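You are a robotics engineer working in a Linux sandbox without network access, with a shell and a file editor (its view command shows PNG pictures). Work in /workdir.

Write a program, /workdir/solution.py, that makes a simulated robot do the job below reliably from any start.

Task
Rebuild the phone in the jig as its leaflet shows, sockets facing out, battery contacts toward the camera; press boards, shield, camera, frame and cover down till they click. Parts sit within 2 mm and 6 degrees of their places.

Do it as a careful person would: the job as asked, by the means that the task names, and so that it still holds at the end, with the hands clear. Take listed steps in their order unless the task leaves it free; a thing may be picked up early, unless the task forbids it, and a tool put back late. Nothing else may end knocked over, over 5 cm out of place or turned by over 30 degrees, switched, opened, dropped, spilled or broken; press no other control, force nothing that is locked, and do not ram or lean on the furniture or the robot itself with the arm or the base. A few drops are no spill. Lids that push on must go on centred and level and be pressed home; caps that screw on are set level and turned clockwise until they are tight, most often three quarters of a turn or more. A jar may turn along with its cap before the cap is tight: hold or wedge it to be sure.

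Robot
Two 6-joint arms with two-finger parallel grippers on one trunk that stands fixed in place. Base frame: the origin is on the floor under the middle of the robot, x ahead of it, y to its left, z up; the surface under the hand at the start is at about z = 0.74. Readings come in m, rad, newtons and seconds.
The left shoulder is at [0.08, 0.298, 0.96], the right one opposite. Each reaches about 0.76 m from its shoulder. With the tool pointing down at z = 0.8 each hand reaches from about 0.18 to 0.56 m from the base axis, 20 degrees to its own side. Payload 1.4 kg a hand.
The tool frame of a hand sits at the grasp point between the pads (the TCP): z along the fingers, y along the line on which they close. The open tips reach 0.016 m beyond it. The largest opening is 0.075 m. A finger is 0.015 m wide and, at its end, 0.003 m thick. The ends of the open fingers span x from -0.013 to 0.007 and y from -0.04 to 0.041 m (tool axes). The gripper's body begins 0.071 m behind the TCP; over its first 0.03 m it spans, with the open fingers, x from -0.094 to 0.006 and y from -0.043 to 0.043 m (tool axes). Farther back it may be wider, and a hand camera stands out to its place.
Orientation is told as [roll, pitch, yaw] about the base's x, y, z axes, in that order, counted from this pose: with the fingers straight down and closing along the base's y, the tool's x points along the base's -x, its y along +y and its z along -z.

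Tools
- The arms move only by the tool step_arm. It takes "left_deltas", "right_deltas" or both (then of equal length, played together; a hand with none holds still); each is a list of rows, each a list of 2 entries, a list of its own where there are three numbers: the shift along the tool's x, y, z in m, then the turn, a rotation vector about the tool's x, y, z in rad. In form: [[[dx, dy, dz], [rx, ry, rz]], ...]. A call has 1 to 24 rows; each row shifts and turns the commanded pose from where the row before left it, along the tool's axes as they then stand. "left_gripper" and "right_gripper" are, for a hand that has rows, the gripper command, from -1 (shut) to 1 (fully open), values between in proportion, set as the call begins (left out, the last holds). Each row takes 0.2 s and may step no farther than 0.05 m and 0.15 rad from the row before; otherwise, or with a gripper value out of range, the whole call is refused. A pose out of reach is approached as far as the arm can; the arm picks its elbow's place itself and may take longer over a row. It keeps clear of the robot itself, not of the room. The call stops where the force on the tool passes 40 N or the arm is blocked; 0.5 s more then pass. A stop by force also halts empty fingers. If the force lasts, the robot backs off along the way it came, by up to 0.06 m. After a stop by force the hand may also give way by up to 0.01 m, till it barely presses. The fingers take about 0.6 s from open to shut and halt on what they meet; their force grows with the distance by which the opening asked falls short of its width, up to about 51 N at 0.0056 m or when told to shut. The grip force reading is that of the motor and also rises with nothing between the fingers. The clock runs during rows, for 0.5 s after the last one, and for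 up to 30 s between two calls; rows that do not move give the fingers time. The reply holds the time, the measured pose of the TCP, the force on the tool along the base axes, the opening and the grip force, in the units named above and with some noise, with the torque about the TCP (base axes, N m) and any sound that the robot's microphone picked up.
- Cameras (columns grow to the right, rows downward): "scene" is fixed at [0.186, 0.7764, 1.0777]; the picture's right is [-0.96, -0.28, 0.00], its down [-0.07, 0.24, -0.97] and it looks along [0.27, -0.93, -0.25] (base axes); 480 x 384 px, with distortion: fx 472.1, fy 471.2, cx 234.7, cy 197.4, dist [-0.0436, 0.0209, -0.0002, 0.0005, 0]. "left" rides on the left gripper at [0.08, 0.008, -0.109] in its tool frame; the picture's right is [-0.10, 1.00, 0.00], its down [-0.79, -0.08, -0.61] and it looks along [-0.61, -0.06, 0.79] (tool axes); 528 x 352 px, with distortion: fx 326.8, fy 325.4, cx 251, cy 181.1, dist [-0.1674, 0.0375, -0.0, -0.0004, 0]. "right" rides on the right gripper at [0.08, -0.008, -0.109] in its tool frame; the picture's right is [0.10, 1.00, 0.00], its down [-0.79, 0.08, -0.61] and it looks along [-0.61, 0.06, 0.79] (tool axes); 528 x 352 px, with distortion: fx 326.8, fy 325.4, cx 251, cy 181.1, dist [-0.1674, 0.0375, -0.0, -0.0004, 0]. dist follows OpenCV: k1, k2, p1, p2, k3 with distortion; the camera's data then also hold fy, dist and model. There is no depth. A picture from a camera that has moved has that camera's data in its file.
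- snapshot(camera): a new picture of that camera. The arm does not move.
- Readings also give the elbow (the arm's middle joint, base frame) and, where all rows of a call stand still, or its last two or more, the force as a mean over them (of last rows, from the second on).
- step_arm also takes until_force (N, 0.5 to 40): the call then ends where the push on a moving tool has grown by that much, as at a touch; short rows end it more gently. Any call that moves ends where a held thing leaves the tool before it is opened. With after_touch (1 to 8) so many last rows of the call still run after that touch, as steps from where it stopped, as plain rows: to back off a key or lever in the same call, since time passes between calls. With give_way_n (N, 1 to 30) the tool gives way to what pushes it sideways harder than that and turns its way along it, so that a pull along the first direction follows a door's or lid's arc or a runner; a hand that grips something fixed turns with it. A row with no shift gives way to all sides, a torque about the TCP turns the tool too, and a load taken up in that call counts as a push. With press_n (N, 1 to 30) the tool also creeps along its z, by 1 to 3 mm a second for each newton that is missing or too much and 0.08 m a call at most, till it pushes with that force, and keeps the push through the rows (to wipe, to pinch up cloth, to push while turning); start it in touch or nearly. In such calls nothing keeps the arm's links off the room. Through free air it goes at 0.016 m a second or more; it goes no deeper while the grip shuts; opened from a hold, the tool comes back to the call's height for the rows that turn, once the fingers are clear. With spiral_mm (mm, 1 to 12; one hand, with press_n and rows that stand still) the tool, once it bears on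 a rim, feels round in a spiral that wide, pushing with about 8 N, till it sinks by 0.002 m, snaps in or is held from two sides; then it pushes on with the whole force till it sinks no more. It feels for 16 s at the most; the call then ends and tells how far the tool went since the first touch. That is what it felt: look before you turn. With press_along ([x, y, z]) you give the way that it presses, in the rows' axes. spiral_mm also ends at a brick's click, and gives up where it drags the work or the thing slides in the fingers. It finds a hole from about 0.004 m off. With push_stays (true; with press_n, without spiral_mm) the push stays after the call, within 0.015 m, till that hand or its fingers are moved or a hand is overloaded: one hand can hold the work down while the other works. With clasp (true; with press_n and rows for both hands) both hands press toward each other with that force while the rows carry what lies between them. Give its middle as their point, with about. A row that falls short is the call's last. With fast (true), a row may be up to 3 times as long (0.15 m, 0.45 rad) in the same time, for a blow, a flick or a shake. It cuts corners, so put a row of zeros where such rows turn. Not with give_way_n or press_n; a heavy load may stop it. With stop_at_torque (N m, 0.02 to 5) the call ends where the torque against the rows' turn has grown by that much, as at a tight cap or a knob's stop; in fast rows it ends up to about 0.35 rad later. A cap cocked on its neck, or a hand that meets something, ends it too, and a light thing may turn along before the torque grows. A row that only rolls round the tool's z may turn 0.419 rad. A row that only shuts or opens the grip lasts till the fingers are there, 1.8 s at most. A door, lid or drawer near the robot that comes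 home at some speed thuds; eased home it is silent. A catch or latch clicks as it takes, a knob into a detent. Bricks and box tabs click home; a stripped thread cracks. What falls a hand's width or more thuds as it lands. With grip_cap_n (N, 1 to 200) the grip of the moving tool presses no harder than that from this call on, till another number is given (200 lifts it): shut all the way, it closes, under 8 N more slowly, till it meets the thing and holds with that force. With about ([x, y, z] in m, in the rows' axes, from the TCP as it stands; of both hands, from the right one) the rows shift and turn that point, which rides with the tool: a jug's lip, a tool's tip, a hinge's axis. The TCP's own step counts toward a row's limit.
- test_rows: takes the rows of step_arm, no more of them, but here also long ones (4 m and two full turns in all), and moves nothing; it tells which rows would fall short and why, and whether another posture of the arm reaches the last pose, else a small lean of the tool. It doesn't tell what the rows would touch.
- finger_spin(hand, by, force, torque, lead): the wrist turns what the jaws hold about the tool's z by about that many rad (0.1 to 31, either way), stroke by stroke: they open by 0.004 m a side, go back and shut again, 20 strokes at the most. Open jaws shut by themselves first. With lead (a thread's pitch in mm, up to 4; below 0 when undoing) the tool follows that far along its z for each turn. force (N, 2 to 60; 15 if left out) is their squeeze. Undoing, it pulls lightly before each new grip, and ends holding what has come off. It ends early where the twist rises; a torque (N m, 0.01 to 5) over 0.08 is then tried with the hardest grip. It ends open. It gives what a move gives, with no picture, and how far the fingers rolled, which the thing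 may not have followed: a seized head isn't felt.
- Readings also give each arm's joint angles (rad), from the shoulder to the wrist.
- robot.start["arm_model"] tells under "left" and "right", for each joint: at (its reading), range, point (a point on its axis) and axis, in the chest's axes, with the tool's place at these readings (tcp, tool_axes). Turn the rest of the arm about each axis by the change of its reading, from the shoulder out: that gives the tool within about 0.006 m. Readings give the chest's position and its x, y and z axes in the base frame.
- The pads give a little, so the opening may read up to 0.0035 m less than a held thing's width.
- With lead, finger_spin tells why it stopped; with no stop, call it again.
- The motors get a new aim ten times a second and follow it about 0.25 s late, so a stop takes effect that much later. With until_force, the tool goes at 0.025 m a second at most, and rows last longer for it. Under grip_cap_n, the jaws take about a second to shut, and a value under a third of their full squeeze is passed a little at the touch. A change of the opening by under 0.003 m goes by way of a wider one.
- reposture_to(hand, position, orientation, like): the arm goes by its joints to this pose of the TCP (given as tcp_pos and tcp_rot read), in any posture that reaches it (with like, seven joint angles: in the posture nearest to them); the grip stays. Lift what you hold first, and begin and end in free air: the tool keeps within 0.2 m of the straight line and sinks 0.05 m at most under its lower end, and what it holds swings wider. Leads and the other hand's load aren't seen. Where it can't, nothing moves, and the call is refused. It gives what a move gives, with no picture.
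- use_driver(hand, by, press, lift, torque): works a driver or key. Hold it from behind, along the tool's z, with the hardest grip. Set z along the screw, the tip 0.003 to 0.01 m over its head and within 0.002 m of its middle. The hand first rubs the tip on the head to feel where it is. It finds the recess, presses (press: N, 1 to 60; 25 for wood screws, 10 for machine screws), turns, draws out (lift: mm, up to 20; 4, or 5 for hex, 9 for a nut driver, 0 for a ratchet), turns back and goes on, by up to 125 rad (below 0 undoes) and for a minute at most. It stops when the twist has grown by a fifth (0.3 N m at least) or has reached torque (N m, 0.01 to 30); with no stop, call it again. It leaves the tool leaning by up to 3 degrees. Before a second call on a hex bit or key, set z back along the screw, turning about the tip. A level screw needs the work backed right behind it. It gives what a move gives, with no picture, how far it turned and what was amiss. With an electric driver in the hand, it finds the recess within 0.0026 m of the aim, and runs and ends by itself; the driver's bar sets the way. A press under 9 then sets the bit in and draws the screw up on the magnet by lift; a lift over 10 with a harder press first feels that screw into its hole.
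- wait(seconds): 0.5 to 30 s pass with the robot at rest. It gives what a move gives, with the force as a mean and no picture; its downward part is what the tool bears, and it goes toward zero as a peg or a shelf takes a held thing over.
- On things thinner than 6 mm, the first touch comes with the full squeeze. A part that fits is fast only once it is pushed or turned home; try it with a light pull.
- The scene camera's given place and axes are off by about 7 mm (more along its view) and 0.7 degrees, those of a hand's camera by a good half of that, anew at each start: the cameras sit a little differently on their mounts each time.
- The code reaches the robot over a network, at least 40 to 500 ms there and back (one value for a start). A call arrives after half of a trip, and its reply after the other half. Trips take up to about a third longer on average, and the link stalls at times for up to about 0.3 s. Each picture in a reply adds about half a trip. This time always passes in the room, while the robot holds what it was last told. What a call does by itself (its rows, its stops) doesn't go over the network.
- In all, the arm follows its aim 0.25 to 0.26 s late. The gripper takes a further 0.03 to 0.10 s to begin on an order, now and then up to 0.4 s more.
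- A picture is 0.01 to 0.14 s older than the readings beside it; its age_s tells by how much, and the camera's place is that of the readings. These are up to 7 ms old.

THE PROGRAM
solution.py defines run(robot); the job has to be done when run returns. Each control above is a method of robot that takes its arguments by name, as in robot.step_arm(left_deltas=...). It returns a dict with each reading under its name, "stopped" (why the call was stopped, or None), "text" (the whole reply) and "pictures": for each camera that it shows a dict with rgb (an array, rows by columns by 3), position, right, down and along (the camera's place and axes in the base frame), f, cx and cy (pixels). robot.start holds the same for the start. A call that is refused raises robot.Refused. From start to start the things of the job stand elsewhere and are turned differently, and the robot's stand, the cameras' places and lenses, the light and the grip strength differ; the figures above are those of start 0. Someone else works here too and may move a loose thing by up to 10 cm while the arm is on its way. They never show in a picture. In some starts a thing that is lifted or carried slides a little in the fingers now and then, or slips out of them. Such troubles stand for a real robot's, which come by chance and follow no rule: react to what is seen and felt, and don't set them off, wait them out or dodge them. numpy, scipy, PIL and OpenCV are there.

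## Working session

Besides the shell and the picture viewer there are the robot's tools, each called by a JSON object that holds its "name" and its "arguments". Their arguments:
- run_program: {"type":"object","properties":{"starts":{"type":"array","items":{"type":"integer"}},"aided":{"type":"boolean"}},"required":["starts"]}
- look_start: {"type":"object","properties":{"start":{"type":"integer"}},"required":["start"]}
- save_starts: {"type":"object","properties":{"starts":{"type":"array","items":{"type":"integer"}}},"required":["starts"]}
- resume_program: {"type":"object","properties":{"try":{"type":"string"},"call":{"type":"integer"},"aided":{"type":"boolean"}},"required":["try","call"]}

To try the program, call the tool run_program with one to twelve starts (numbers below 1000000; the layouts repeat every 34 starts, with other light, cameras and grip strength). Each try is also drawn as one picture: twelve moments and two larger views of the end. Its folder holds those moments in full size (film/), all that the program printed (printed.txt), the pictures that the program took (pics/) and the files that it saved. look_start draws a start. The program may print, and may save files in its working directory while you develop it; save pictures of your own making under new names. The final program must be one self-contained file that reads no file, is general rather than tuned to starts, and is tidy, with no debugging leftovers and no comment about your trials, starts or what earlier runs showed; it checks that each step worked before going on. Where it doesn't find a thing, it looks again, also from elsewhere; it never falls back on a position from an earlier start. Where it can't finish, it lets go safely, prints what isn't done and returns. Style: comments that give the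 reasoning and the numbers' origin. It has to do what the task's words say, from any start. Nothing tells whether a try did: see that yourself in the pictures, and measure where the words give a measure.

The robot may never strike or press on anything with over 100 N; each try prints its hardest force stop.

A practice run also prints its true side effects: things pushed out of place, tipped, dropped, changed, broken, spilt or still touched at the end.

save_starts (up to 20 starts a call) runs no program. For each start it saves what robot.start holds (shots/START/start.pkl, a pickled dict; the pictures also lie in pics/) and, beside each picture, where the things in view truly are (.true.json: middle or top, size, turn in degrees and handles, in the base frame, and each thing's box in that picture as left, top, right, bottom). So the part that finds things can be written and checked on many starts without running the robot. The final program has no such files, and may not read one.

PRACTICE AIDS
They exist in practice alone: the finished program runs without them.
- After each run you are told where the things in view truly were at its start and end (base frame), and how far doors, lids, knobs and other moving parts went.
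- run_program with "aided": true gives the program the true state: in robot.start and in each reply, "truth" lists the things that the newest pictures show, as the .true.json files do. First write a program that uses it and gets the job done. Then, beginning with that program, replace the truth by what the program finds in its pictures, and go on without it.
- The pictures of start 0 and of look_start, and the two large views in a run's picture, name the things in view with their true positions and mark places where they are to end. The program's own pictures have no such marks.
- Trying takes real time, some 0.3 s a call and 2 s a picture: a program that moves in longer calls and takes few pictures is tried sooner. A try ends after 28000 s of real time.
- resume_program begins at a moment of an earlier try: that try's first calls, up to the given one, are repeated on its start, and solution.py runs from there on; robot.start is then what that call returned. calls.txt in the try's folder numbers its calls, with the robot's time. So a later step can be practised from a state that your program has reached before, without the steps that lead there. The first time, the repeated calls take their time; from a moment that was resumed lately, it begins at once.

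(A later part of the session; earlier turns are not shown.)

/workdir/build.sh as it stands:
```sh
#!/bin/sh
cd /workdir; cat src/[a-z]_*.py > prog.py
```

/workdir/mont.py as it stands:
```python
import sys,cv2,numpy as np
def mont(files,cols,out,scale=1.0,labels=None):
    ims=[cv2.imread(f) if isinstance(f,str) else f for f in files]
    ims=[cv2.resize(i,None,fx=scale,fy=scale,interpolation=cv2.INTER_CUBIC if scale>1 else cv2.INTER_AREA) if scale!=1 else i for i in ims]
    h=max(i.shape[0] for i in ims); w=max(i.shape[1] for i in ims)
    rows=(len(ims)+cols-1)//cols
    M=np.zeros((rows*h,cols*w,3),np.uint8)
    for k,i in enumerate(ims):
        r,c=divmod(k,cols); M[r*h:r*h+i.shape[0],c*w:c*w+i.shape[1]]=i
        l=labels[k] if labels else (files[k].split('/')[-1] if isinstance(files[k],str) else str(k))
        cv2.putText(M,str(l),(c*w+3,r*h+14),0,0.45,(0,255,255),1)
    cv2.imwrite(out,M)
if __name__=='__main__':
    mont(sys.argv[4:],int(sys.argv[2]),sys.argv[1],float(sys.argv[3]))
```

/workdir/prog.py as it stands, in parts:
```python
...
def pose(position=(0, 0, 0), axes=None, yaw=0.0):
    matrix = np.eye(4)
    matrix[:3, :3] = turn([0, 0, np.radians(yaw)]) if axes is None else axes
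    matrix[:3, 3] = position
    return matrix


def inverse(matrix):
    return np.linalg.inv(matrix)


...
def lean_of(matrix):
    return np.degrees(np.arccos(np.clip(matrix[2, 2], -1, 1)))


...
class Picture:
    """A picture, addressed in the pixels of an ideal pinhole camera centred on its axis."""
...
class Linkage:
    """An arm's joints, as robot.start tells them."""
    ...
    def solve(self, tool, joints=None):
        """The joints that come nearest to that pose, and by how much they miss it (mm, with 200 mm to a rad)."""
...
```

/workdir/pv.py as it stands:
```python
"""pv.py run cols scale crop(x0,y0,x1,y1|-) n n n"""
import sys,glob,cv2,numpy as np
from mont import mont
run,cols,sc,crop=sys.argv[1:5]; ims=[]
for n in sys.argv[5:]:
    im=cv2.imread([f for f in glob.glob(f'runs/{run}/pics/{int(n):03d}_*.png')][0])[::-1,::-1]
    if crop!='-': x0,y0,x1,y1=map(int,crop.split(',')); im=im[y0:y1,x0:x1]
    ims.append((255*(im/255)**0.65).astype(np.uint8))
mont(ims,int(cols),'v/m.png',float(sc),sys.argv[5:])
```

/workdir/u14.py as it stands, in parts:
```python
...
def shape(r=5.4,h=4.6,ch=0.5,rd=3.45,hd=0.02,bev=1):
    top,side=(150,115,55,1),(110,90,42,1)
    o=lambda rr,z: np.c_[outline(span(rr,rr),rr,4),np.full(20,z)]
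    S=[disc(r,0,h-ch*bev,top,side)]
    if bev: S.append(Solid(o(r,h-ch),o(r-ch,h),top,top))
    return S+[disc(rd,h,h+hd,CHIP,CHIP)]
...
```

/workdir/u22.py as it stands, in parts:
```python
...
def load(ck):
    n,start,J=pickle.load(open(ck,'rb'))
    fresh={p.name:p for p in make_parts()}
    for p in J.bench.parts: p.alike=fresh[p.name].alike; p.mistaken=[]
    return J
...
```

```bash
cd /workdir; cat src/d_arm.py
```

```text
# ---------------------------------------------------------------------------------------------
# Moving. "Tool" is the TCP as it is read, "hand" is where the fingers truly are.

TABLE = 740.0
CRUISE = 825.0          # height of the TCP between places: 45 mm under the tips is left above the finished phone
UP = np.array([0, 0, 1.0])
DOWN = np.diag([-1.0, 1.0, -1.0])
# Between the tips' corners on the camera's side, the lowest ones when tilted. They touch 1.4 mm beyond their visible end.
TIP = np.array([6.5, 0.0, 17.4])


class Trouble(Exception):
    """A step did not work; it may work from a new look."""


def tool_axes(heading, tilt):
    """Fingers that close level and lean from straight down toward that heading (degrees)."""
    return turn([0, 0, np.radians(heading)]) @ turn([0, -np.radians(tilt), 0]) @ DOWN


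def line(start, end, step=40.0):
    """Poses from start to end, within the 50 mm and 0.15 rad that a row may take."""
    twist = twist_between(start, end)
    count = int(max(1, np.ceil(np.linalg.norm(twist[:3]) / step), np.ceil(np.linalg.norm(twist[3:]) / 0.13)))
    return [moved(start, twist * (i + 1) / count) for i in range(count)]


class Linkage:
    """An arm's joints, as robot.start tells them."""

    def __init__(self, start, side):
        model = start["arm_model"][side]
        chest = pose(1000 * np.array(start["chest position"]), np.array(start["chest axes"]).T)
        self.used = [i for i, (low, high) in enumerate(model["range"]) if high > low]
        self.rest, self.range = np.array(model["at"])[self.used], np.array(model["range"])[self.used]
        self.range[2, 0] = 0.3      # the arm is straight at about 0.25 rad; below that the elbow would bend the other way
        self.points = apply(chest, 1000 * np.array(model["point"])[self.used])
        axes = np.array(model["axis"])[self.used] @ chest[:3, :3].T
        self.axes = axes / np.linalg.norm(axes, axis=1, keepdims=True)
        self.tool = chest @ pose(1000 * np.array(model["tcp"]), Rotation.from_matrix(np.array(model["tool_axes"]).T).as_matrix())

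    def forward(self, joints):
        """The tool's pose, and its twist for each joint's turn."""
        chain, points, axes = np.eye(4), [], []
        for point, axis, angle in zip(self.points, self.axes, joints - self.rest):
            points.append(apply(chain, point))
            axes.append(chain[:3, :3] @ axis)
            rotation = turn(axis * angle)
            chain = chain @ pose(point - rotation @ point, rotation)
        tool = chain @ self.tool
        return tool, np.vstack([np.cross(axes, tool[:3, 3] - np.array(points)).T, np.transpose(axes)])

    def solve(self, tool, joints=None):
        """The joints that come nearest to that pose, and by how much they miss it (mm, with 200 mm to a rad)."""
        joints, weights = self.rest if joints is None else joints, np.repeat([1, 200], 3)
        for _ in range(40):
            reached, jacobian = self.forward(joints)
            miss, jacobian = weights * twist_between(reached, tool), weights[:, None] * jacobian
            if np.linalg.norm(miss) < 0.05:
                break
            # Damped by the miss itself, so that a pose out of reach does no harm.
            step = np.linalg.solve(jacobian.T @ jacobian + (10 + miss @ miss) * np.eye(6), jacobian.T @ miss)
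            joints = np.clip(joints + step, *self.range.T)
        return joints, np.linalg.norm(miss)

    def reaches(self, tool):
        """With room for the command to lead the tool. With its elbow bent by under 0.6 rad the arm does not keep still."""
        joints, miss = self.solve(tool)
        return miss < 0.3 and joints[2] > 0.6 and (np.abs(joints[:, None] - self.range) > 0.06).all()


class ReadingError:
    """The twist about the TCP that takes the camera from where it is read to where it is.

    It is a Gaussian process over the pictures so far. Its parts: offsets of the joints (the stated
    2 to 6 degrees), the camera's mount, a sag that changes smoothly with posture, a drift from
    picture to picture, the links' bending while the hand pushes (0.4 mm a newton), and the error in
    the first fix of the site that is looked at.
    """

    JOINTS, MOUNT, SITE = 0.028, spread(4, 0.4), spread((12, 12, 0.3), (0.05, 0.05, 2))
    SAG, NEAR_SAG, DRIFT, BENDING = spread(2.5, 0.4), spread(0.5, 0.1), spread(0.4, 0.06), spread(0.8, 0.2)

    def __init__(self, linkage, mount):
        self.linkage, self.mount = linkage, mount
        self.samples, self.errors, self.noises = [], [], []
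        self.inverse_kernel, self.kernel = np.zeros((0, 0)), np.zeros((0, 0))

    def sample(self, joints, site, age, pushing):
        tool, jacobian = self.linkage.forward(joints)
        pivot = pose(-tool[:3, 3])
        return dict(joints=joints, time=len(self.samples) - 1 + age, fix=site.fix, pushing=pushing,
                    arm=np.hstack([self.JOINTS * jacobian, adjoint(pivot @ tool @ self.mount) @ np.sqrt(self.MOUNT)]),
                    site=adjoint(pivot @ site.base.pose) @ np.sqrt(self.SITE))

    def covariance(self, a, b):
        apart = np.sum((a["joints"] - b["joints"]) ** 2)
        return (a["arm"] @ b["arm"].T + (a["fix"] is b["fix"]) * a["site"] @ b["site"].T
                + self.SAG * np.exp(-apart / (2 * 0.7 ** 2)) + self.NEAR_SAG * np.exp(-apart / (2 * 0.15 ** 2))
                + self.DRIFT * 0.5 ** abs(a["time"] - b["time"])
                + self.BENDING * a["pushing"] * b["pushing"] * 0.8 ** abs(a["time"] - b["time"]))

    def with_samples(self, sample):
        return np.hstack([np.zeros((6, 0))] + [self.covariance(sample, other) for other in self.samples])

    def learn(self, joints, site, error, noise, pushing=False):
        sample = self.sample(joints, site, 1, pushing)
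        cross = self.with_samples(sample)
        self.kernel = np.block([[self.kernel, cross.T], [cross, self.covariance(sample, sample) + noise]])
        self.inverse_kernel = np.linalg.inv(self.kernel)
        self.samples.append(sample)
        self.errors.extend(error)

    def predict(self, joints, site, age=0, pushing=False):
        """The error and its spread; age counts the pictures since the last one."""
        sample = self.sample(joints, site, age, pushing)
        cross = self.with_samples(sample)
        gain = cross @ self.inverse_kernel
        return gain @ np.array(self.errors), self.covariance(sample, sample) - gain @ cross.T


class Arm:
    STIFFNESS = 1000 * np.array([80, 80, 80, 12, 10, 10])       # N mm a rad, from the force read at known leads
    PLAY = 0.0055       # rad by which the first joint's motor turns before the arm follows; no weight takes that up

    def __init__(self, robot, side, sounds):
        self.robot, self.side, self.sounds = robot, side, sounds
        self.linkage = Linkage(robot.start, side)
        self.slack, self.swing = 0.0, self.linkage.rest[0]
        self.read(robot.start)
        self.command, self.held, self.eased = self.tool, None, False
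        self.pushing, self.load = False, np.zeros(3)        # whether the tips may be in touch, and the push asked of them
        picture = Picture(robot.start["pictures"][side])
        self.mount = inverse(self.tool) @ picture.pose
        self.error = ReadingError(self.linkage, self.mount)

        # The fingers' place before the camera is found from their own edges, as that of a carried thing.
        self.fingers = Thing("fingers", fingers_shape(self.gap))
        self.fingers.pose, self.fingers.carried = inverse(self.mount) @ pose([0, 0, -2]), True
        self.fingers.spread = spread((4, 3, 5), 0.4)
        view = best_view(picture, picture.pose, self.tool[:3, 3], spread(0, 0), [self.fingers], good=0.7)
        self.fingers.pose, self.fingers.spread = view.pose_of(self.fingers), view.spread_of(self.fingers)

    def read(self, reply):
        side = self.side
        axes = Rotation.from_euler("xyz", reply[side + "_tcp_rot"]).as_matrix() @ DOWN
        tool = pose(1000 * np.array(reply[side + "_tcp_pos"]), axes)
        # The joints' own readings are rounded to 0.5 mm at the tips; the tool's is finer.
        self.joints = self.linkage.solve(tool, np.array(reply[side + "_joint angles"])[self.linkage.used])[0]
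        self.slack = np.clip(self.slack + self.swing - self.joints[0], -self.PLAY / 2, self.PLAY / 2)
        self.swing = self.joints[0]
        self.reading, self.tool = tool, moved(tool, self.slack * self.linkage.forward(self.joints)[1][:, 0])
        self.gap, self.force = 1000 * reply[side + "_finger_gap"], np.array(reply[side + "_force"])
        for heard in re.findall("heard: (.*)", reply.get("text", "")):
            self.sounds.extend(re.findall("[a-z]+", heard))

    def picture(self):
        """A picture is up to 0.14 s older than its readings, so it is taken anew if the arm was not at rest."""
        for _ in range(3):
            picture = Picture(self.robot.snapshot(camera=self.side)["pictures"][self.side])
            if np.linalg.norm((inverse(self.reading) @ picture.pose @ inverse(self.mount))[:3, 3]) < 1.3:
                break
            self.move([self.command] * 2)
        # Shut on nothing, the pads give way by about 1 mm each while the gap reads 0.
        self.fingers.reshape(fingers_shape(self.gap if self.gap > 0.2 else -2))
        return picture

    def camera(self, site, age=0):
        """Where the camera truly is, and the spread of that about the TCP."""
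        error, error_spread = self.error.predict(self.joints, site, age, self.pushing)
        return moved(self.tool, error) @ self.mount, error_spread

    def hand(self, site):
        return self.camera(site)[0] @ self.fingers.pose

    def tool_for(self, hand, site):
        """The reading at which the hand will truly have that pose."""
        true_tool = tool = hand @ inverse(self.mount @ self.fingers.pose)
        joints = None
        for _ in range(3):
            joints = self.linkage.solve(tool, joints)[0]
            tool = moved(true_tool, -self.error.predict(joints, site)[0])
        return tool

    def command_turned(self, change):
        joints = self.linkage.solve(self.command, self.joints)[0]
        return self.linkage.forward(joints + change)[0] @ inverse(self.linkage.forward(joints)[0]) @ self.command

    def move(self, poses, gap=None, **options):
        """Commands those poses in turn. After a stop the command is the reading."""
        if gap is not None:
            options[self.side + "_gripper"] = float(np.clip(gap / 37.5 - 1, -1, 1))
        if gap is not None and self.eased:
            options["grip_cap_n"], self.eased = 200, False
        for first in range(0, len(poses), 24):
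            rows, before = [], self.command
            for target in poses[first:first + 24]:
                twist, self.command = to_twist(inverse(self.command) @ target), target
                rows.append([(twist[:3] / 1000).tolist(), twist[3:].tolist()])
            try:
                reply = self.robot.step_arm(**{self.side + "_deltas": rows}, **options)
            except self.robot.Refused as refusal:
                self.command = before
                raise Trouble(refusal) from None
            self.read(reply)
            if reply["stopped"]:
                self.command, self.pushing, self.load = self.tool, False, np.zeros(3)
                raise Trouble(reply["stopped"])

    def grip(self, gap):
        self.move([self.command] * 2, gap)

    def loosen(self):
        """Opens just enough: by under 3 mm the jaws would go by way of a wider opening, for which there is no room.

        Beside the phone there is room, and it is needed: a finger that still touches the phone would lift it out of the jig.
        """
        self.grip(self.gap + (3.3 if self.gap < 30 else 7 if self.gap < 50 else 15))

    def ease(self, force):
        """Squeezes with no more than that (N) till the fingers are moved."""
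        self.move([self.command], grip_cap_n=force)
        self.eased = True

    def travel(self, tool, gap=None):
        """Straight up to the cruising height, then by the joints to a place at or above it."""
        start = raised(self.command, max(0, CRUISE - self.command[2, 3]))
        tool = raised(tool, max(0, CRUISE - tool[2, 3]))
        first, last = self.linkage.solve(start, self.joints)[0], self.linkage.solve(tool)[0]
        poses = line(self.command, start, 15)
        count = int(np.ceil(np.abs(last - first).max() / 0.085))
        for share in np.linspace(0, 1, count + 1)[1:]:
            between = self.linkage.forward(first + share * (last - first))[0]
            poses += line(poses[-1], raised(between, max(0, CRUISE - between[2, 3])), 45)
        self.move(poses + poses[-1:] * 2, gap)      # a stretched arm takes about 0.4 s longer to come to rest

    def shift(self, tool, step=8):
        """Moves the command by what the reading lacks of that pose, so that the sag stays allowed for."""
        self.move(line(self.command, moved(self.command, twist_between(self.tool, tool)), step))

    def step(self, miss, frame, window):
        """Adds most of a missing twist (mm and degrees, in that frame) to the command.

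        The joints stick and then jump by 1 to 3 mm at the tips, so they are turned as little as will
        do. The window tells how much each entry of the twist matters.
        """
        slopes = adjoint(inverse(frame) @ pose(self.tool[:3, 3])) @ self.linkage.forward(self.joints)[1]
        slopes *= (DEGREES / window)[:, None]
        change = np.linalg.solve(slopes.T @ slopes + np.diag(0.03 * (slopes ** 2).sum(0)), slopes.T @ (miss / window))
        self.move(line(self.command, self.command_turned(0.8 * change), 5))

    def creep(self, tool, frame, window):
        """Steps toward a reading till it is missed by less than the window, or till something is heard."""
        heard = len(self.sounds)
        for _ in range(10):
            miss = DEGREES * to_twist(inverse(frame) @ tool @ inverse(self.tool) @ frame)
            if (np.abs(miss) < window).all() or len(self.sounds) > heard:
                return
            self.step(miss, frame, np.array(window))

    def bear(self, force):
        """Has the fingertips push with that much more force (N) than before the first call.

        Merely lowering the command would bend the soft wrist and let the tips slide off. So each
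        joint's command leads by its share of the torque, divided by its stiffness.
        """
        tool, jacobian = self.linkage.forward(self.joints)
        change, self.load, self.pushing = force - self.load, np.array(force, float), True
        torque = jacobian.T @ np.r_[change, np.cross(tool[:3, :3] @ TIP, change)]
        target = self.command_turned(torque / self.STIFFNESS)
        self.move(line(self.command, target, 6) + [target])

    def relax(self):
        """Takes back the push that was asked. The force that is read is no guide for that, being mostly friction."""
        if self.load.any():
            self.bear(np.zeros(3))
        self.pushing = False

    def lift(self):
        """Rises from among the parts.

        The shoulder sticks for some 0.03 rad, in which the other joints would swing the tips by 15 mm.
        So it alone turns, till the tips are above the parts.
        """
        self.relax()
        clear = self.tool[2, 3] + 7
        for change in (0.03, 0.015, 0.015, 0.015):
            if self.tool[2, 3] < clear:
                self.move([self.command_turned([0, -change, 0, 0, 0, 0])])
        self.move(line(self.command, raised(self.command, 20), 10))
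```

```bash
cd /workdir; sed -n 268,402p src/f_job.py; python3 pv.py 079_start247 4 0.8 - 42 56 66 80 88 102 115 129 132 136 144 146
```

```text
                part.clicked = True
            else:
                self.popped = max(0, self.popped + (sound == "pop") - (sound == "snap"))
        return part.clicked

    @staticmethod
    def window(part):
        """How closely a part is steered: the pockets' bevelled rims take it in from about 0.6 mm off."""
        return np.r_[0.6, 0.9 if part.lid else 0.6, 1.5, 1.2, np.minimum(1.5, np.degrees(0.4 / part.half))]

    def hover(self, arm, part, exactly=None):
        """Brings the part to 2.5 mm over the rim, or exactly to a height. Gives False if the hold will not do."""
        def target(height):
            hand = self.seat(part) @ part.entry(height, self.BEYOND) @ inverse(part.pose) @ arm.fingers.pose
            return arm.tool_for(hand, self.jig)

        def well_held():
            slid = DEGREES * to_twist(inverse(part.pose) @ arm.fingers.pose @ inverse(self.grasp.hand))
            return (self.tips_on(part)[2] > part.tips[0] - 1 and np.abs(slid[3:]).max() < 12 and self.unseen < 3
                    and lean_of(target(0) @ pose(axes=DOWN)) < 58 and arm.linkage.reaches(pose([-12, 0, 0]) @ target(0)))

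        self.bench.acquaint(arm, self.jig)
        if not well_held():
            return False
        arm.travel(target(45))
        self.look_in(arm)
        if not well_held():
            return False
        arm.shift(target(part.rim + 14))
        arm.creep(target(part.rim + 8), self.seat(part) @ part.lead, (1.5, 2, 2, 2, 2, 2))
        self.look_in(arm)
        stages = [(part.rim + 2.5, self.window(part) * [1.3, 1.6, 1.3, 1, 1, 1])]
        if exactly:
            stages.append((exactly, self.window(part) * [0.7, 0.8, 0.55, 1, 1, 1]))
        for height, window in stages:
            for turns in range(6):
                if not well_held():
                    return False
                arm.creep(target(height), self.seat(part) @ part.lead, window)
                self.look_in(arm)
                if self.clicked(part) or (np.abs(self.miss(part, part.entry(height, self.BEYOND))) < (1.4 + 0.15 * turns) * window).all():
                    break
            else:
                raise Trouble(f"the {part.name} does not come to rest over its place")
        return True

    def steer(self, arm, part, goal, steps, firm=FIRM, low=-np.inf, shutting=False):
        """Steers the held part toward a pose, or till it is that low, and looks.

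        It goes down only by about 1 mm a step, and only till something bears it.
        """
        arm.pushing = True
        window = self.window(part) * [0.6, 0.6, 0.3, 0.7, 1, 1]
        lead = pose([*part.hold, 0]) if shutting else part.lead
        for _ in range(steps):
            miss, borne = DEGREES * twist_between(self.offset(part) @ lead, goal @ lead), arm.force[2]
            miss[3] *= not shutting
            # A reading below 0 tells that the joints' friction has to be turned round first, at about 0.3 N a mm.
            miss[2] = np.clip(miss[2], 1.5 * min(borne, 0) - 1.3, 0)
            if borne > firm:
                miss[2:5] = [borne > firm + 2, 0, 0]
            if self.clicked(part) or (np.abs(miss) < window).all():
                break
            arm.step(miss, self.seat(part) @ lead, window)
            if self.offset(part)[2, 3] < low and arm.force[2] < firm:
                break
        if not self.clicked(part):
            self.look_in(arm)

    def rub_in(self, arm, part):
        """Rubs the level part over the rim till it has sunk into its pocket, or as far as the fingers let it.

        The camera looks along y and may misjudge that by 2 mm, and long rubbing only drags the phone along. So a part
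        that stays on the rim is lifted and set down at another y. One that sticks in the bevel drops in when it is let go.
        """
        stays = lows = 0
        for turns in range(12):
            x, y, z = self.offset(part)[:3, 3]
            aside = max(abs(x), abs(y - part.aim))
            sunk = max(0.45, min(0.7, 0.4 + 0.04 * turns) * part.rim, 1.07 * part.rim - self.tips_on(part)[2] + 0.3)
            lows = lows + 1 if z < sunk and abs(x) < 1.2 and aside < 2.5 else 0
            stays += arm.force[2] > self.FIRM - 0.5
            if self.clicked(part) or lows > 2 or z < sunk and aside < 0.6 + 0.3 * (part.rim - z) + 0.03 * turns:
                return
            if stays > 3 and (aside < 0.9 and z < part.rim + 0.1 * (len(part.barred) - 1) or len(part.barred) > 3):
                return
            if stays > 4 and not lows or aside > 5:
                break
            depth = 1.5 if aside < 0.8 else 0.4
            self.steer(arm, part, pose([0, part.aim, min(z, part.rim) - depth]), 5, self.FIRM + 0.2 * min(turns, 8), sunk - 0.2)
        if abs(x) < 0.9:
            part.barred.append(y)
        raise Trouble(f"the {part.name} does not go in there")

    def hook_on(self, arm, part):
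        """Lowers a lid's far wall behind the phone and draws it back, so that the round corners centre it. Then shuts it."""
        self.steer(arm, part, part.entry(part.rim - 2, self.BEYOND), 14)
        for turns in range(7):
            x, y, z = -self.miss(part, np.eye(4))[:3]
            low = z < part.rim - 0.6
            if self.clicked(part) or y < 0.7 and abs(x) < 0.55 + 0.1 * turns and (low or turns > 2):
                break
            if y < -2.5 or abs(x) > 4 or turns == 6:
                raise Trouble(f"the {part.name} does not go on")
            # A wall that is not yet below the rim would pass over it, so it is only brought near.
            self.steer(arm, part, part.entry(part.rim - 2, -1.6 if low else 0.8), 6, self.FIRM + 0.4 * turns)
        # The hand does not turn for this: with its far edge borne, the lid swivels between the pads, easily so at a third of the grip.
        arm.ease(9)
        # Over its last 3 degrees the frame would be levered down on the camera and pop it, so it is left to fall that far.
        for height in (6,) if part.name == "frame" else (4, 0.5, -1):
            self.steer(arm, part, pose([0, -0.7, height]), 7, shutting=True)       # drawn back a little, to keep the far wall in touch

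    def push(self, arm, sideways, down):
        arm.bear(self.chassis.pose[:3, :3] @ [*sideways, -down])

    def tamp(self, arm, part, under):
        """Presses on another part with the level underside of the held one. Gives False if that has slid in the fingers."""
        seat, rim = part.seat, part.rim
        part.seat, part.rim = raised(under.seat, under.height), 0.7
        try:
            if not self.hover(arm, part):
                return False
            # Once in touch it is not steered any more, as rubbing would tip the other part.
            self.steer(arm, part, np.eye(4), 8, low=0.8)
            for force in (1.5, 3, 4.5, 6):
                if arm.force[2] < self.FIRM + 1:
                    self.push(arm, (0, 0), force)
            arm.lift()
            return True
        finally:
            part.seat, part.rim = seat, rim

    def level_buzzer(self, arm, part):
        """The buzzer's ring is tapered, and holds it at whatever slant the opening fingers leave it: up to 8 degrees."""
        buzzer = self.buzzer
```

View /workdir/v/m.png

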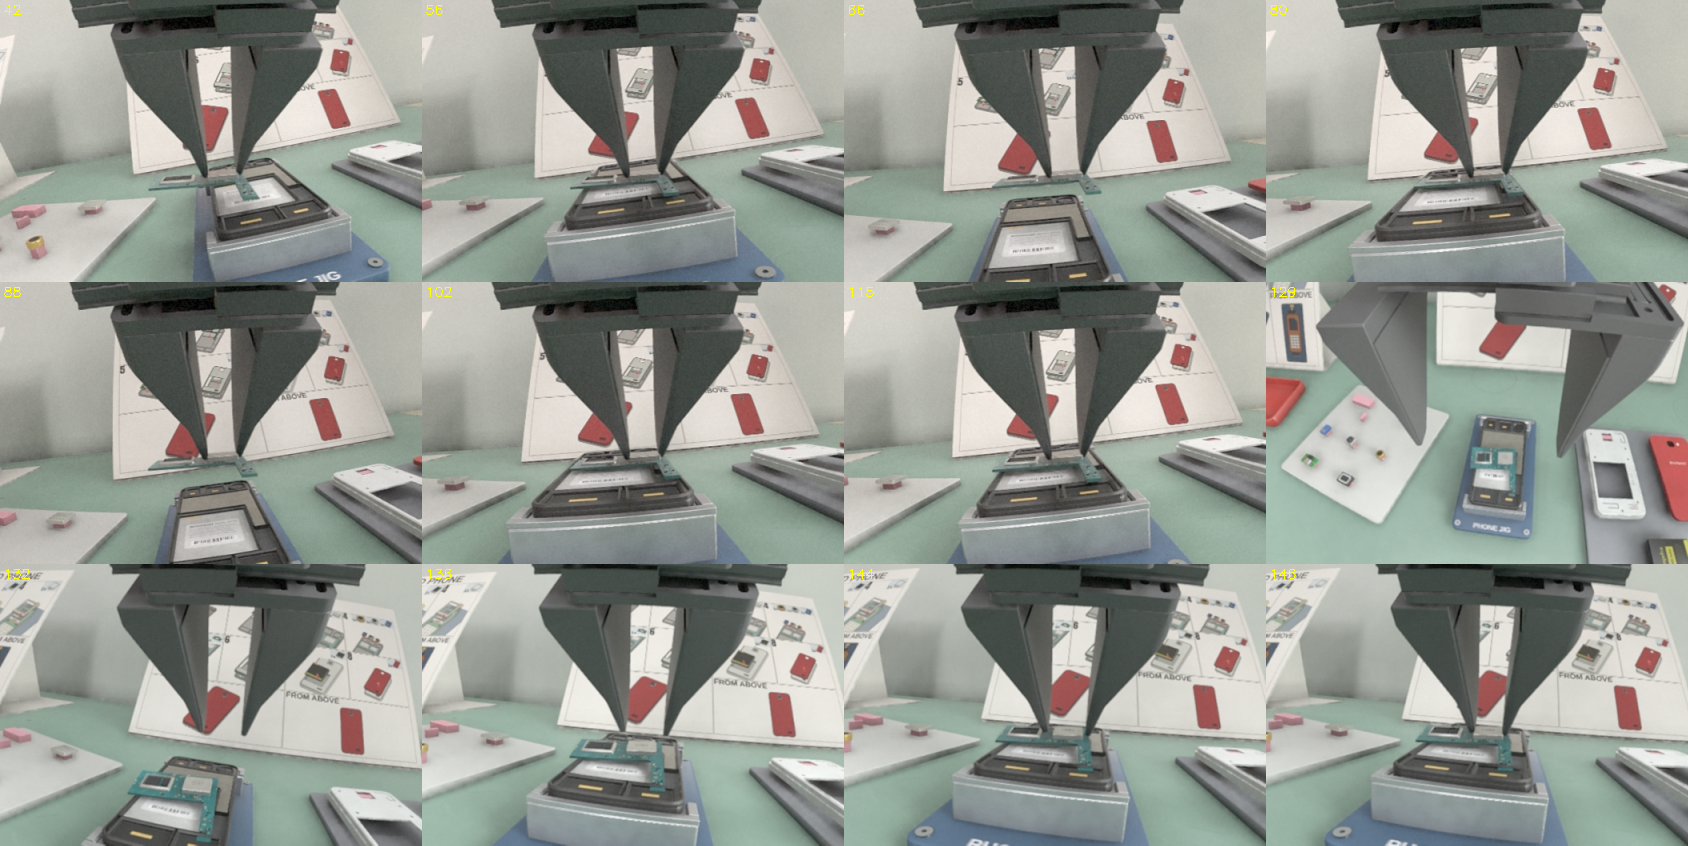

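```bash
cd /workdir; python3 pv.py 079_start247 5 1.1 130,150,430,330 153 155 162 165 173 176 181 183 190 194 206 208 215 221 227 237 243 255 261 268 274 280 287 293 300 308 311 317 323 328; for n in 042 056 066 080 088 102 115; do python3 -c "
import json;d=json.load(open('runs/079_start247/pics/${n}_left.json'));print($((10#$n)),d['position'],d['along'])"; done
```

```text
42 [0.3944, -0.0959, 0.8579] [0.9912, -0.0706, -0.1115]
56 [0.3885, -0.095, 0.7959] [0.9907, -0.0414, -0.13]
66 [0.3903, -0.098, 0.8317] [0.9861, -0.0763, -0.1477]
80 [0.3954, -0.0982, 0.7938] [0.993, -0.0537, -0.1052]
88 [0.3862, -0.0924, 0.8432] [0.9838, -0.0658, -0.1667]
102 [0.3932, -0.0972, 0.7923] [0.9936, -0.0653, -0.0928]
115 [0.388, -0.0929, 0.8004] [0.99, -0.0529, -0.1309]
```

View /workdir/v/m.png

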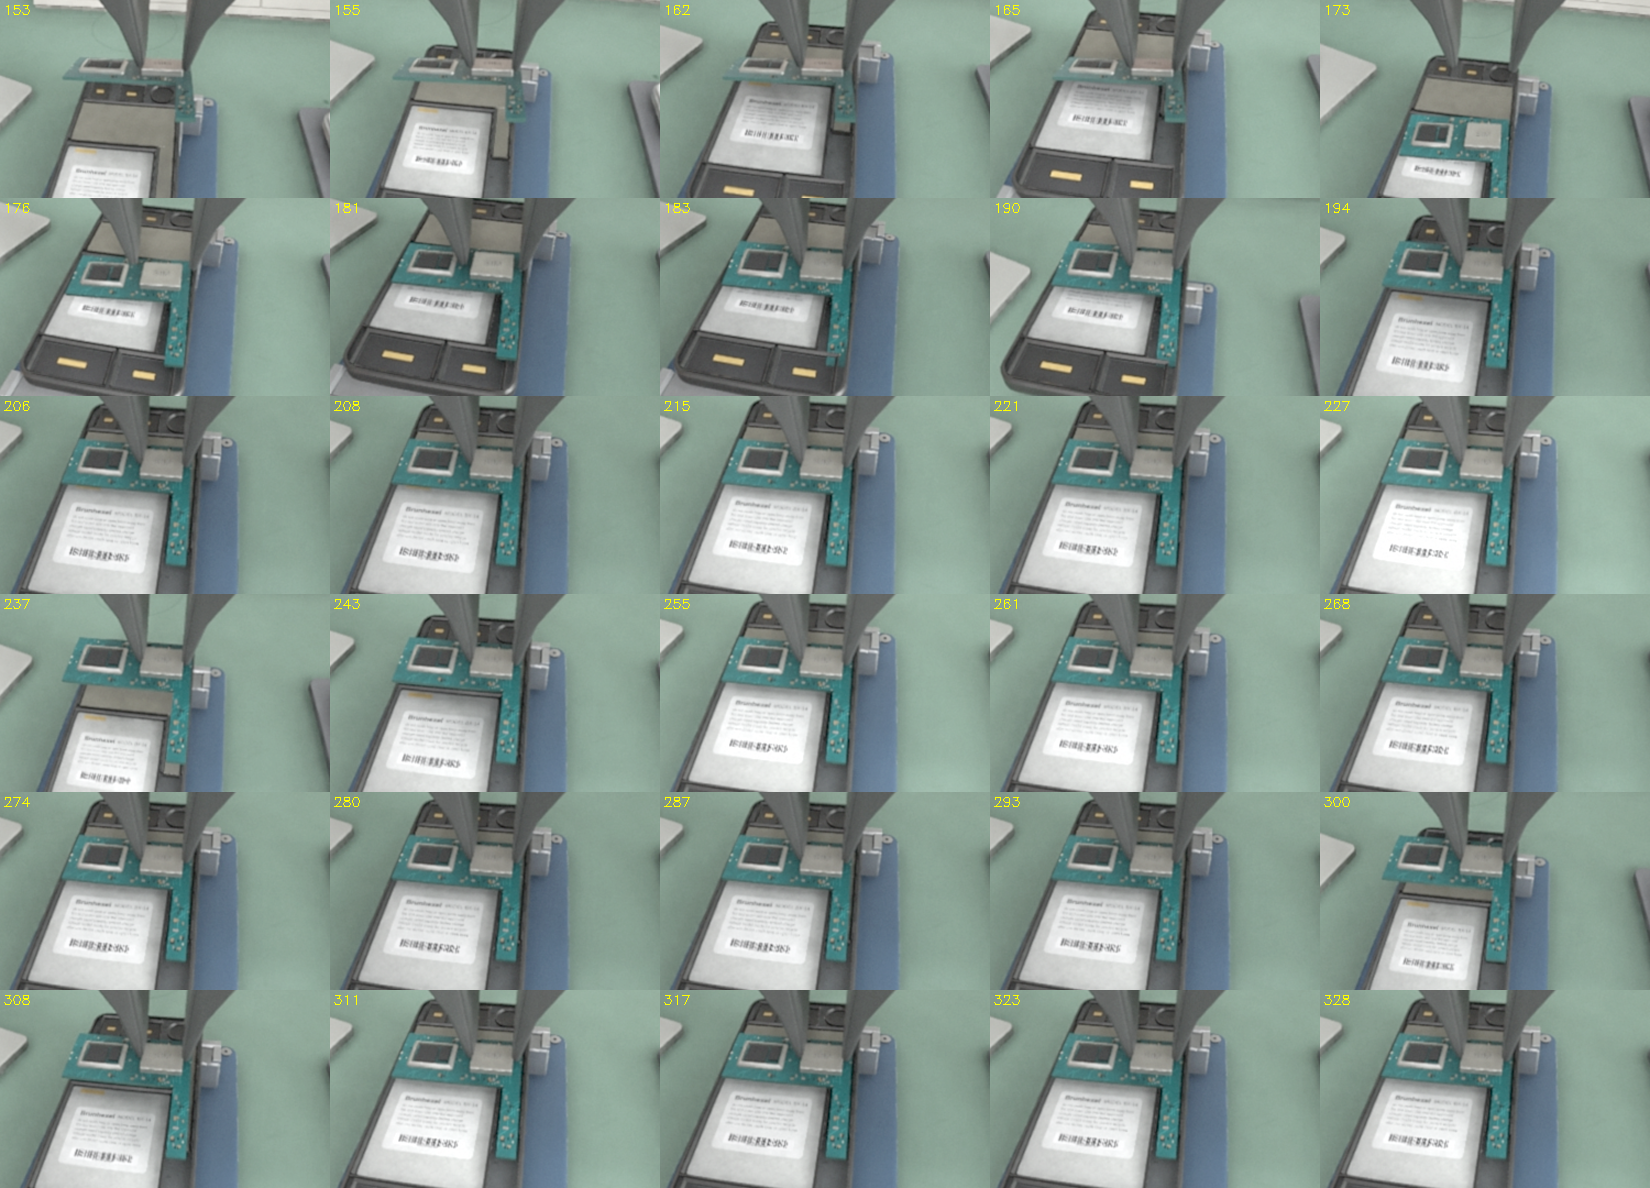

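```bash
cd /workdir; cat > k247.py <<'E'
import json,pickle,glob,numpy as np,prog as P
st=pickle.load(open(sorted(glob.glob('shots/*/start.pkl'))[0],'rb'))
L=P.Linkage(st,'left'); print(L.range.round(2).tolist())
def cam(n):
    d=json.load(open(f'runs/079_start247/pics/{n:03d}_left.json'))
    return P.pose(1000*np.array(d['position']),np.array([d['right'],d['down'],d['along']]).T)
from scipy.spatial.transform import Rotation as R
tool=P.pose(1000*np.array(st['left_tcp_pos']),R.from_euler('xyz',st['left_tcp_rot']).as_matrix()@P.DOWN)
mount=P.inverse(tool)@P.Picture(st['pictures']['left']).pose
for n in (30,37,40,42,56,66,80,88,102,115):
    t=cam(n)@P.inverse(mount); j,m=L.solve(t)
    print(n,t[:3,3].round(0),round(P.lean_of(t@P.pose(axes=P.DOWN)),1),j.round(2),round(m,1))
E
python3 k247.py; sed -n 33,56p runs/079_start247/calls.txt | tr '\n' ';'
python3 - <<'E'
import cv2,glob,numpy as np
from mont import mont
ims=[];names=[]
for s in range(240,252):
    im=cv2.imread(f'/workdir/runs/079_start{s}/film.png')
    f=sorted(glob.glob(f'/workdir/runs/079_start{s}/film/*.png'))[-1]
    a=cv2.imread(f); h,w=a.shape[:2]
    ims.append(a[int(h*.35):int(h*.95),int(w*.25):int(w*.85)]);names.append(str(s))
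print(a.shape)
mont(ims,4,'/workdir/v/m.png',400/ims[0].shape[1],names)
E
```

```text
[[-2.58, 3.02], [-1.54, 2.06], [0.3, 3.05], [-1.54, 1.54], [0.03, 3.11], [-2.06, 2.06]]
30 [594. 105. 754.] 44.5 [ 0.38  0.95  1.53 -0.11  1.68  0.07] 0.0
37 [537. -94. 803.] 43.6 [0.8  1.38 0.41 0.82 2.14 0.58] 0.0
40 [540. -97. 805.] 44.3 [0.8  1.38 0.4  0.81 2.14 0.58] 0.0
42 [ 527. -104.  839.] 46.5 [0.83 1.2  0.65 0.7  2.16 0.6 ] 0.0
56 [521. -99. 775.] 45.8 [0.84 1.3  0.68 0.63 2.2  0.61] 0.0
66 [ 523. -107.  808.] 44.3 [0.83 1.25 0.66 0.68 2.14 0.61] 0.0
80 [ 529. -104.  776.] 47.0 [0.84 1.3  0.69 0.57 2.19 0.6 ] 0.0
88 [ 518. -100.  817.] 43.7 [0.84 1.26 0.58 0.78 2.16 0.6 ] 0.0
102 [ 527. -105.  776.] 47.6 [0.84 1.26 0.79 0.49 2.18 0.6 ] 0.0
115 [521. -99. 779.] 45.6 [0.84 1.26 0.75 0.58 2.18 0.61] 0.0
33 61.7 s step_arm;34 61.7 s snapshot;35 64.2 s step_arm;36 65.2 s step_arm;37 66.1 s step_arm;38 67.1 s step_arm;39 68.1 s step_arm;40 69.1 s step_arm;41 70.0 s step_arm;42 71.0 s step_arm;43 72.0 s step_arm;44 73.0 s step_arm;45 73.8 s step_arm;46 73.8 s snapshot;47 75.5 s step_arm;48 76.5 s step_arm;49 77.5 s step_arm;50 78.4 s step_arm;51 79.3 s step_arm;52 80.2 s step_arm;53 81.8 s step_arm;54 81.8 s snapshot;55 84.1 s step_arm;56 85.7 s step_arm;(400, 640, 3)
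```

View /workdir/v/m.png

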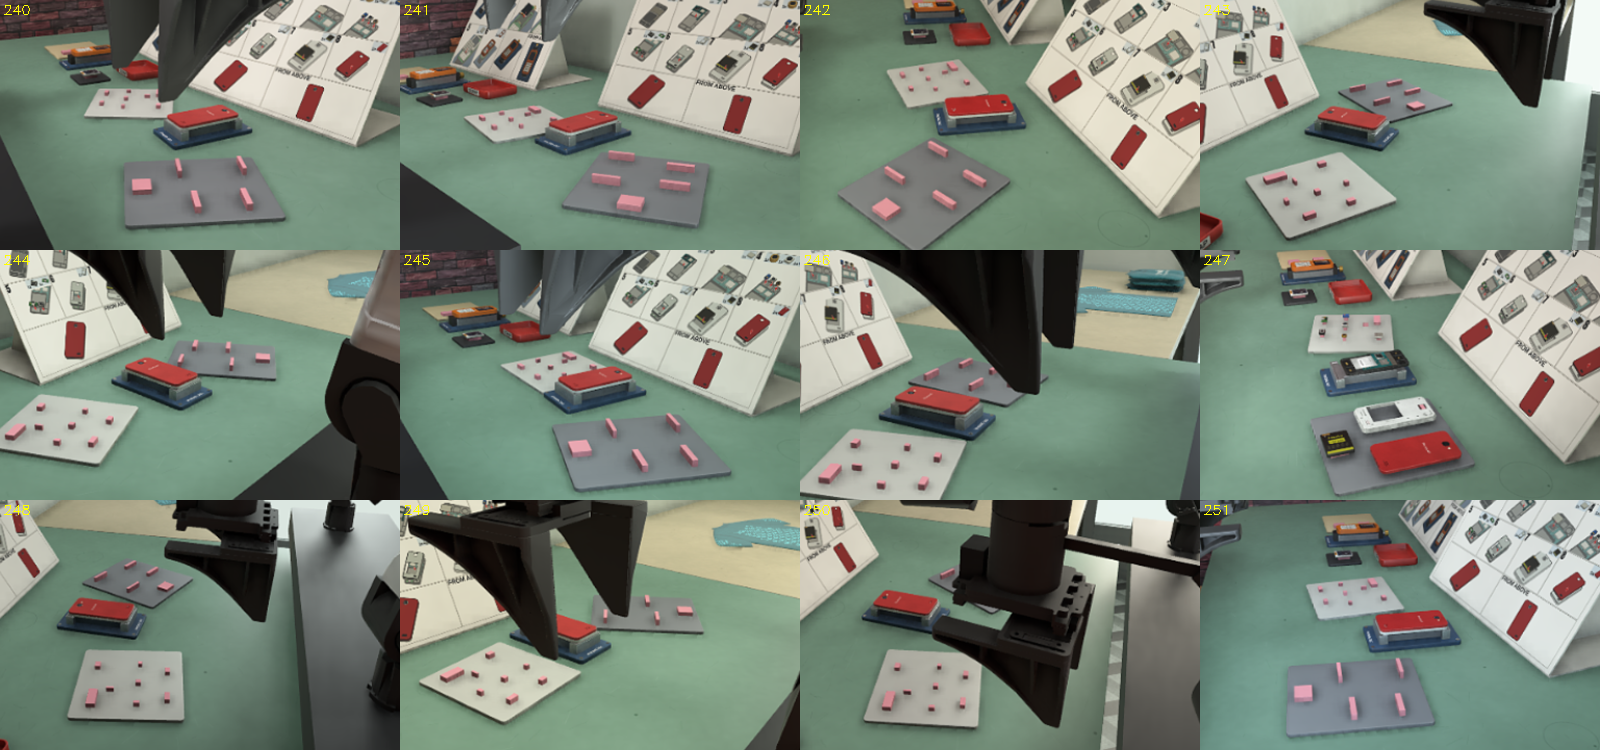

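View /workdir/runs/079_start247/film/03_87s.png

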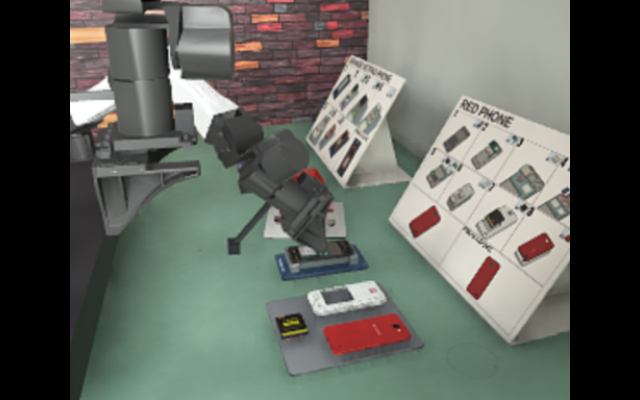

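```bash
cd /workdir; cat mk.sh; cat devh.py | head -150; cat sh.sh
```

```text
#!/bin/sh
cd /workdir; ./build.sh; python3 -c "import devh" && printf "import sys; sys.path.insert(0,'/workdir')\nimport devh\ndef run(robot): devh.main(robot,$1)\n" > solution.py; date
"""development harness"""
import sys,time,pickle,os,traceback; sys.path.insert(0,'/workdir')
os.environ['OMP_NUM_THREADS']='1'
import numpy as np, cv2
import prog as S
from prog import *
np.set_printoptions(precision=2,suppress=True,linewidth=200)
MAXTIME=1900; MAXFAIL=9; MAXSEARCH=4
SKIP=('stopped in','stops so far','t:','left_','right_','chest','left joints','right joints')
NAMES={'logic board':'teal logic board','shield':'silver shield cover','camera':'square camera module','buzzer':'round gold buzzer motor','earphone socket':'blue earphone socket','speaker':'black ringer speaker','port board':'green port board','frame':'white middle frame','battery':'slim black battery','cover':'red back cover'}
def tr(R,part):
    t=R.truth.get(NAMES[part.name]); c=R.truth.get('stripped grey chassis')
    if t and c:
        d=1000*(np.array(t['centre'])-c['centre']); print(f"   TRUTH[{t['n']}]",part.name,'xy',np.round([-d[1]-part.seat[0,3],d[0]-part.seat[1,3]],1),'yaw',t['yaw']-c['yaw'],'tilt',t['tilt'],t['foot_top_z'],'chassis',c['centre'],c['yaw'])
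class Rob:
    def __init__(s,robot,start=None,n=0): s.robot=robot; s.start=start or robot.start; s.Refused=robot.Refused; s.n=n; s.truth={}; s.t=0; s.t0=time.time()
    def __getstate__(s): return {}
    def __getattr__(s,name):
        if name.startswith('__'): raise AttributeError(name)
        def f(**kw):
            if time.time()-s.t0>MAXTIME: raise RuntimeError('out of real time')
            r=getattr(s.robot,name)(**kw); s.n+=1; s.t=r.get('t',s.t)
            for t in r.get('truth',[]) or []: s.truth[t['name']]=dict(t,n=s.n)
            if name=='snapshot':
                if 'heard' in r.get('text',''): print(f'   [{s.n}] snapshot',re.findall('heard.*',r['text']))
            else:
                ex=[l[:110] for l in r['text'].split('\n') if l.strip() and not l.startswith(SKIP)]
                if ex or r.get('stopped'): print(f'   [{s.n}] t={s.t}',r.get("stopped") or '',ex)
            return r
        return f
def gam(im,g=0.65): return (255*(np.clip(im,0,255)/255)**g).astype(np.uint8)[...,::-1].copy()
def zoom(view,centre=None,half=(70,50),scale=4,mode='pd'):
    P=view.picture
    if centre is None:
        f=[at for t,at in view.placed if t.name=='fingers'][0]; centre=apply(f,TIP+[0,0,3])
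    elif isinstance(centre,str): centre=[at for t,at in view.placed if t.name.startswith(centre)][0][:3,3]
    c=P.project(np.array(centre,float)); hx,hy=half
    X,Y=np.meshgrid(np.arange(hx,-hx,-1/scale),np.arange(hy,-hy,-1/scale)); uv=np.stack([X,Y],-1)+c
    im=gam(P.sample(uv)); out=[]
    if 'p' in mode: out.append(im.copy())
    if 'd' in mode:
        E=Edges(P,view.placed,len(view.traced),3); d=im.copy()
        w,pl=agreement(E.place,E.worth,np.zeros(len(E.place)),1.0) if len(E.place) else ([],[])
        for u,ww,wt in zip(E.uv,w,E.weight):
            a=(np.array(half)-(u-c))*scale
            cv2.circle(d,tuple((a*16).astype(int)),18,(0,255,0) if ww>0.2*wt else (0,0,255),-1,cv2.LINE_AA,4)
        out.append(d)
    if 'r' in mode: out.append(gam(cv2.GaussianBlur(cast(uv/P.f,view.placed)[1][...,:3].astype(np.float32),(0,0),0.5*scale)))
    return np.hstack(out)
def tw(T): return (to_twist(T)*DEGREES).round(1)
def instrument(R):
    os.makedirs('z',exist_ok=True)
    look0=S.Bench.look; sight0=S.Bench.sight; cr0=S.Arm.creep
    def look(self,arm,site,*a,**k):
        cam,sp=arm.camera(site,1); t0=time.process_time(); v=look0(self,arm,site,*a,**k); t0=time.process_time()-t0
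        d=twist_between(cam@inverse(arm.mount),v.camera@inverse(arm.mount))*DEGREES
        lag=np.linalg.norm((inverse(arm.reading)@v.picture.pose@inverse(arm.mount))[:3,3])
        print(f' look[{R.n}] {arm.side[0]} {t0:.1f}s lag{lag:.1f} q{v.support(*[t for t in v.traced if not t.carried]):.2f} d',d.round(1),' '.join(f'{t.name[:3]}{v.support(t):.2f}' for t,n in zip(v.traced,v.sought) if n>3))
        w=copy.copy(v); w.picture=copy.copy(v.picture); w.picture.rgb=v.picture.rgb.astype(np.uint8)
        pickle.dump(w,open(f'z/{R.n:03d}.pkl','wb'))
        return v
    def sight(self,arm,site,*a,**k):
        ok=sight0(self,arm,site,*a,**k); print(f' sight[{R.n}]',arm.side,site.base.name,ok,(site.base.pose[:3,3].round(),round(float(yaw_of(site.base.pose)),1)) if ok else ''); return ok
    def creep(self,tool,frame,*a,**k):
        tr=[]; mv=self.move
        m=lambda: -to_twist(inverse(frame)@tool@inverse(self.tool)@frame)
        tr.append(m())
        def move(*aa,**kk): mv(*aa,**kk); tr.append(m())
        self.move=move
        try: cr0(self,tool,frame,*a,**k)
        finally: del self.move
        print(f'  creep[{R.n}]',' '.join('(%.1f %.1f %.1f)'%tuple(x[:3]) for x in tr),'rot',(57.3*m()[3:]).round(1))
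    lift0=S.Arm.lift; relax0=S.Arm.relax
    def traced(f,tag):
        def g(self):
            tr=[]; had='move' in self.__dict__; mv=self.move; t0=apply(self.tool,TIP); F0=self.force[2]
            def move(*aa,**kk): mv(*aa,**kk); tr.append('(%.1f %.1f %.1f|%.1f)'%(*(apply(self.tool,TIP)-t0),self.force[2]))
            self.move=move
            try: f(self)
            finally:
                if had: self.move=mv
                else: del self.move
            if tr: print(f'  {tag}[{R.n}] F{F0}',' '.join(tr))
        return g
    S.Arm.lift=traced(lift0,'lift'); S.Arm.relax=traced(relax0,'relax')
    S.Arm.creep=creep; S.Bench.look=look; S.Bench.sight=sight
    steer0=Job.steer
    def steer(J,arm,p,goal,*a,**k):
        tr=[]; mv=arm.move
        m=lambda: '(%.1f %.1f %.1f|%.1f %.1f %.1f)'%(*(-J.miss(p,np.eye(4))[:3]),*(arm.force@J.chassis.pose[:3,:3]))
        tr.append(m())
        def move(*aa,**kk): mv(*aa,**kk); tr.append(m())
        arm.move=move
        try: steer0(J,arm,p,goal,*a,**k)
        finally:
            del arm.move
            print(f'  steer[{R.n}]',' '.join(tr))
    Job.steer=steer
    weigh0=Bench.weigh
    def weigh(b,p,*a):
        r=weigh0(b,p,*a); print('  weigh %.1f'%r[0],tw(inverse(p.seat)@r[1])); return r
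    Bench.weigh=weigh
    def wrap(name,after=None,before=None,cls=Job):
        f=getattr(cls,name)
        def g(self,*a,**k):
            if before: before(self,*a,**k)
            r=f(self,*a,**k)
            if after: after(self,*a,**k)
            return r
        setattr(cls,name,g)
    def st(tag):
        def f(J,arm,*a):
            p=arm.held
            ex=f'{np.round(a[0],1)} {a[1]}' if tag=='.push' else ''
            if p: print(f'{tag}[{R.n}]',ex,'edge',(-J.miss(p,np.eye(4))).round(1),'F',arm.force,'tips',J.tips_on(p).round(1),round(arm.gap,1))
            elif tag=='.push': print(f'.push[{R.n}]',ex,arm.force)
        return f
    wrap('look_in',st('.look')); wrap('push',st('.push')); wrap('hover',st('hover')); wrap('rub_in',st('rubbed')); wrap('hook_on',st('hooked'))
    wrap('pick',lambda J,g: print(f'picked[{R.n}] tip',(J.tips_on(g.part)-[*g.tip[:2],0]).round(1),'rot',tw(inverse(g.part.pose)@g.arm.fingers.pose@inverse(g.hand))[3:],round(g.arm.gap,1)),
         lambda J,g: print(f'pick[{R.n}]',g.part.name,g.arm.side,g.heading,round(180-lean_of(g.hand))))
    wrap('inspect',lambda J,arm,p: (print(f'INSPECT[{R.n}]',p.name,tw(J.offset(p)),'sd',(np.sqrt(np.diag(p.spread))*DEGREES).round(1),J.clicked(p),J.popped),tr(R,p),tr(R,J.buzzer) if p.name!='buzzer' and J.buzzer in J.bench.built else 0))
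    wrap('tamp',lambda J,arm,p,u: print(f'TAMPED[{R.n}]'),lambda J,arm,p,u: (print(f'TAMP[{R.n}]'),tr(R,u)))
    wrap('insert',None,lambda J,p: checkpoint(R,J,f'{R.n}'))
    wrap('install',None,lambda J,p: (print('=====',p.name),checkpoint(R,J,f'{R.n}')))
    fails=[0]
    def cnt(J,p):
        fails[0]+=1
        if fails[0]>MAXFAIL: raise RuntimeError('too many recoveries')
    wrap('recover',None,cnt)
    wrap('recover',None,lambda J,p: (print(f'RECOVER[{R.n}]',J.grasp and J.grasp.arm.gap),tr(R,p)))
    gain0=View.gain
    def gain(v,t):
        g=gain0(v,t); print(f' gain {t.name[:4]} {g:.2f}'); return g
    View.gain=gain
    wrap('nudge',None,lambda J,p: print(f'NUDGE[{R.n}]'))
    wrap('touch',None,lambda J,p,*a: print(f'TOUCH[{R.n}]',p.name))
    wrap('set_down',None,lambda J,*a: print(f'SETDOWN[{R.n}]'))
    def cnt2(b,p):
        cnt2.n=getattr(cnt2,'n',0)+1
        if cnt2.n>MAXSEARCH: raise RuntimeError('too many searches')
    wrap('search',None,cnt2,Bench)
    wrap('search',lambda b,p,*a: (print(f'FOUND[{R.n}]',tw(p.pose)),tr(R,p)),lambda b,p,*a: print(f'SEARCH[{R.n}]'),Bench)
def loadview(f):
    v=pickle.load(open(f,'rb')); v.picture.rgb=v.picture.rgb.astype(np.float32); return v
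def checkpoint(R,obj,tag):
    pickle.dump((R.n,R.start,obj),open(f'ck_{tag}.pkl','wb')); print(f'.ck {tag} t={R.t} real={time.time()-R.t0:.0f}')
def restore(robot,f):
    n,start,J=pickle.load(open(f,'rb')); R=Rob(robot,start,n)
    for a in J.bench.arms: a.robot=R; a.linkage.range[2,0]=0.3; a.__dict__.setdefault('eased',False); a.__dict__.setdefault('reading',a.tool); a.__dict__.setdefault('pushing',False)
    J.__dict__.setdefault('unseen',0); J.__dict__.setdefault('askew',False)
#!/bin/sh
grep -v '^$\|^ look\|^  creep\|^  steer\|^  lift\|^  relax\|^  weigh\|^\.\|^ sight\|^ gain\|stops so far: [0-9]*.\]$' /workdir/runs/$1*/printed.txt -h | cut -c1-170
```

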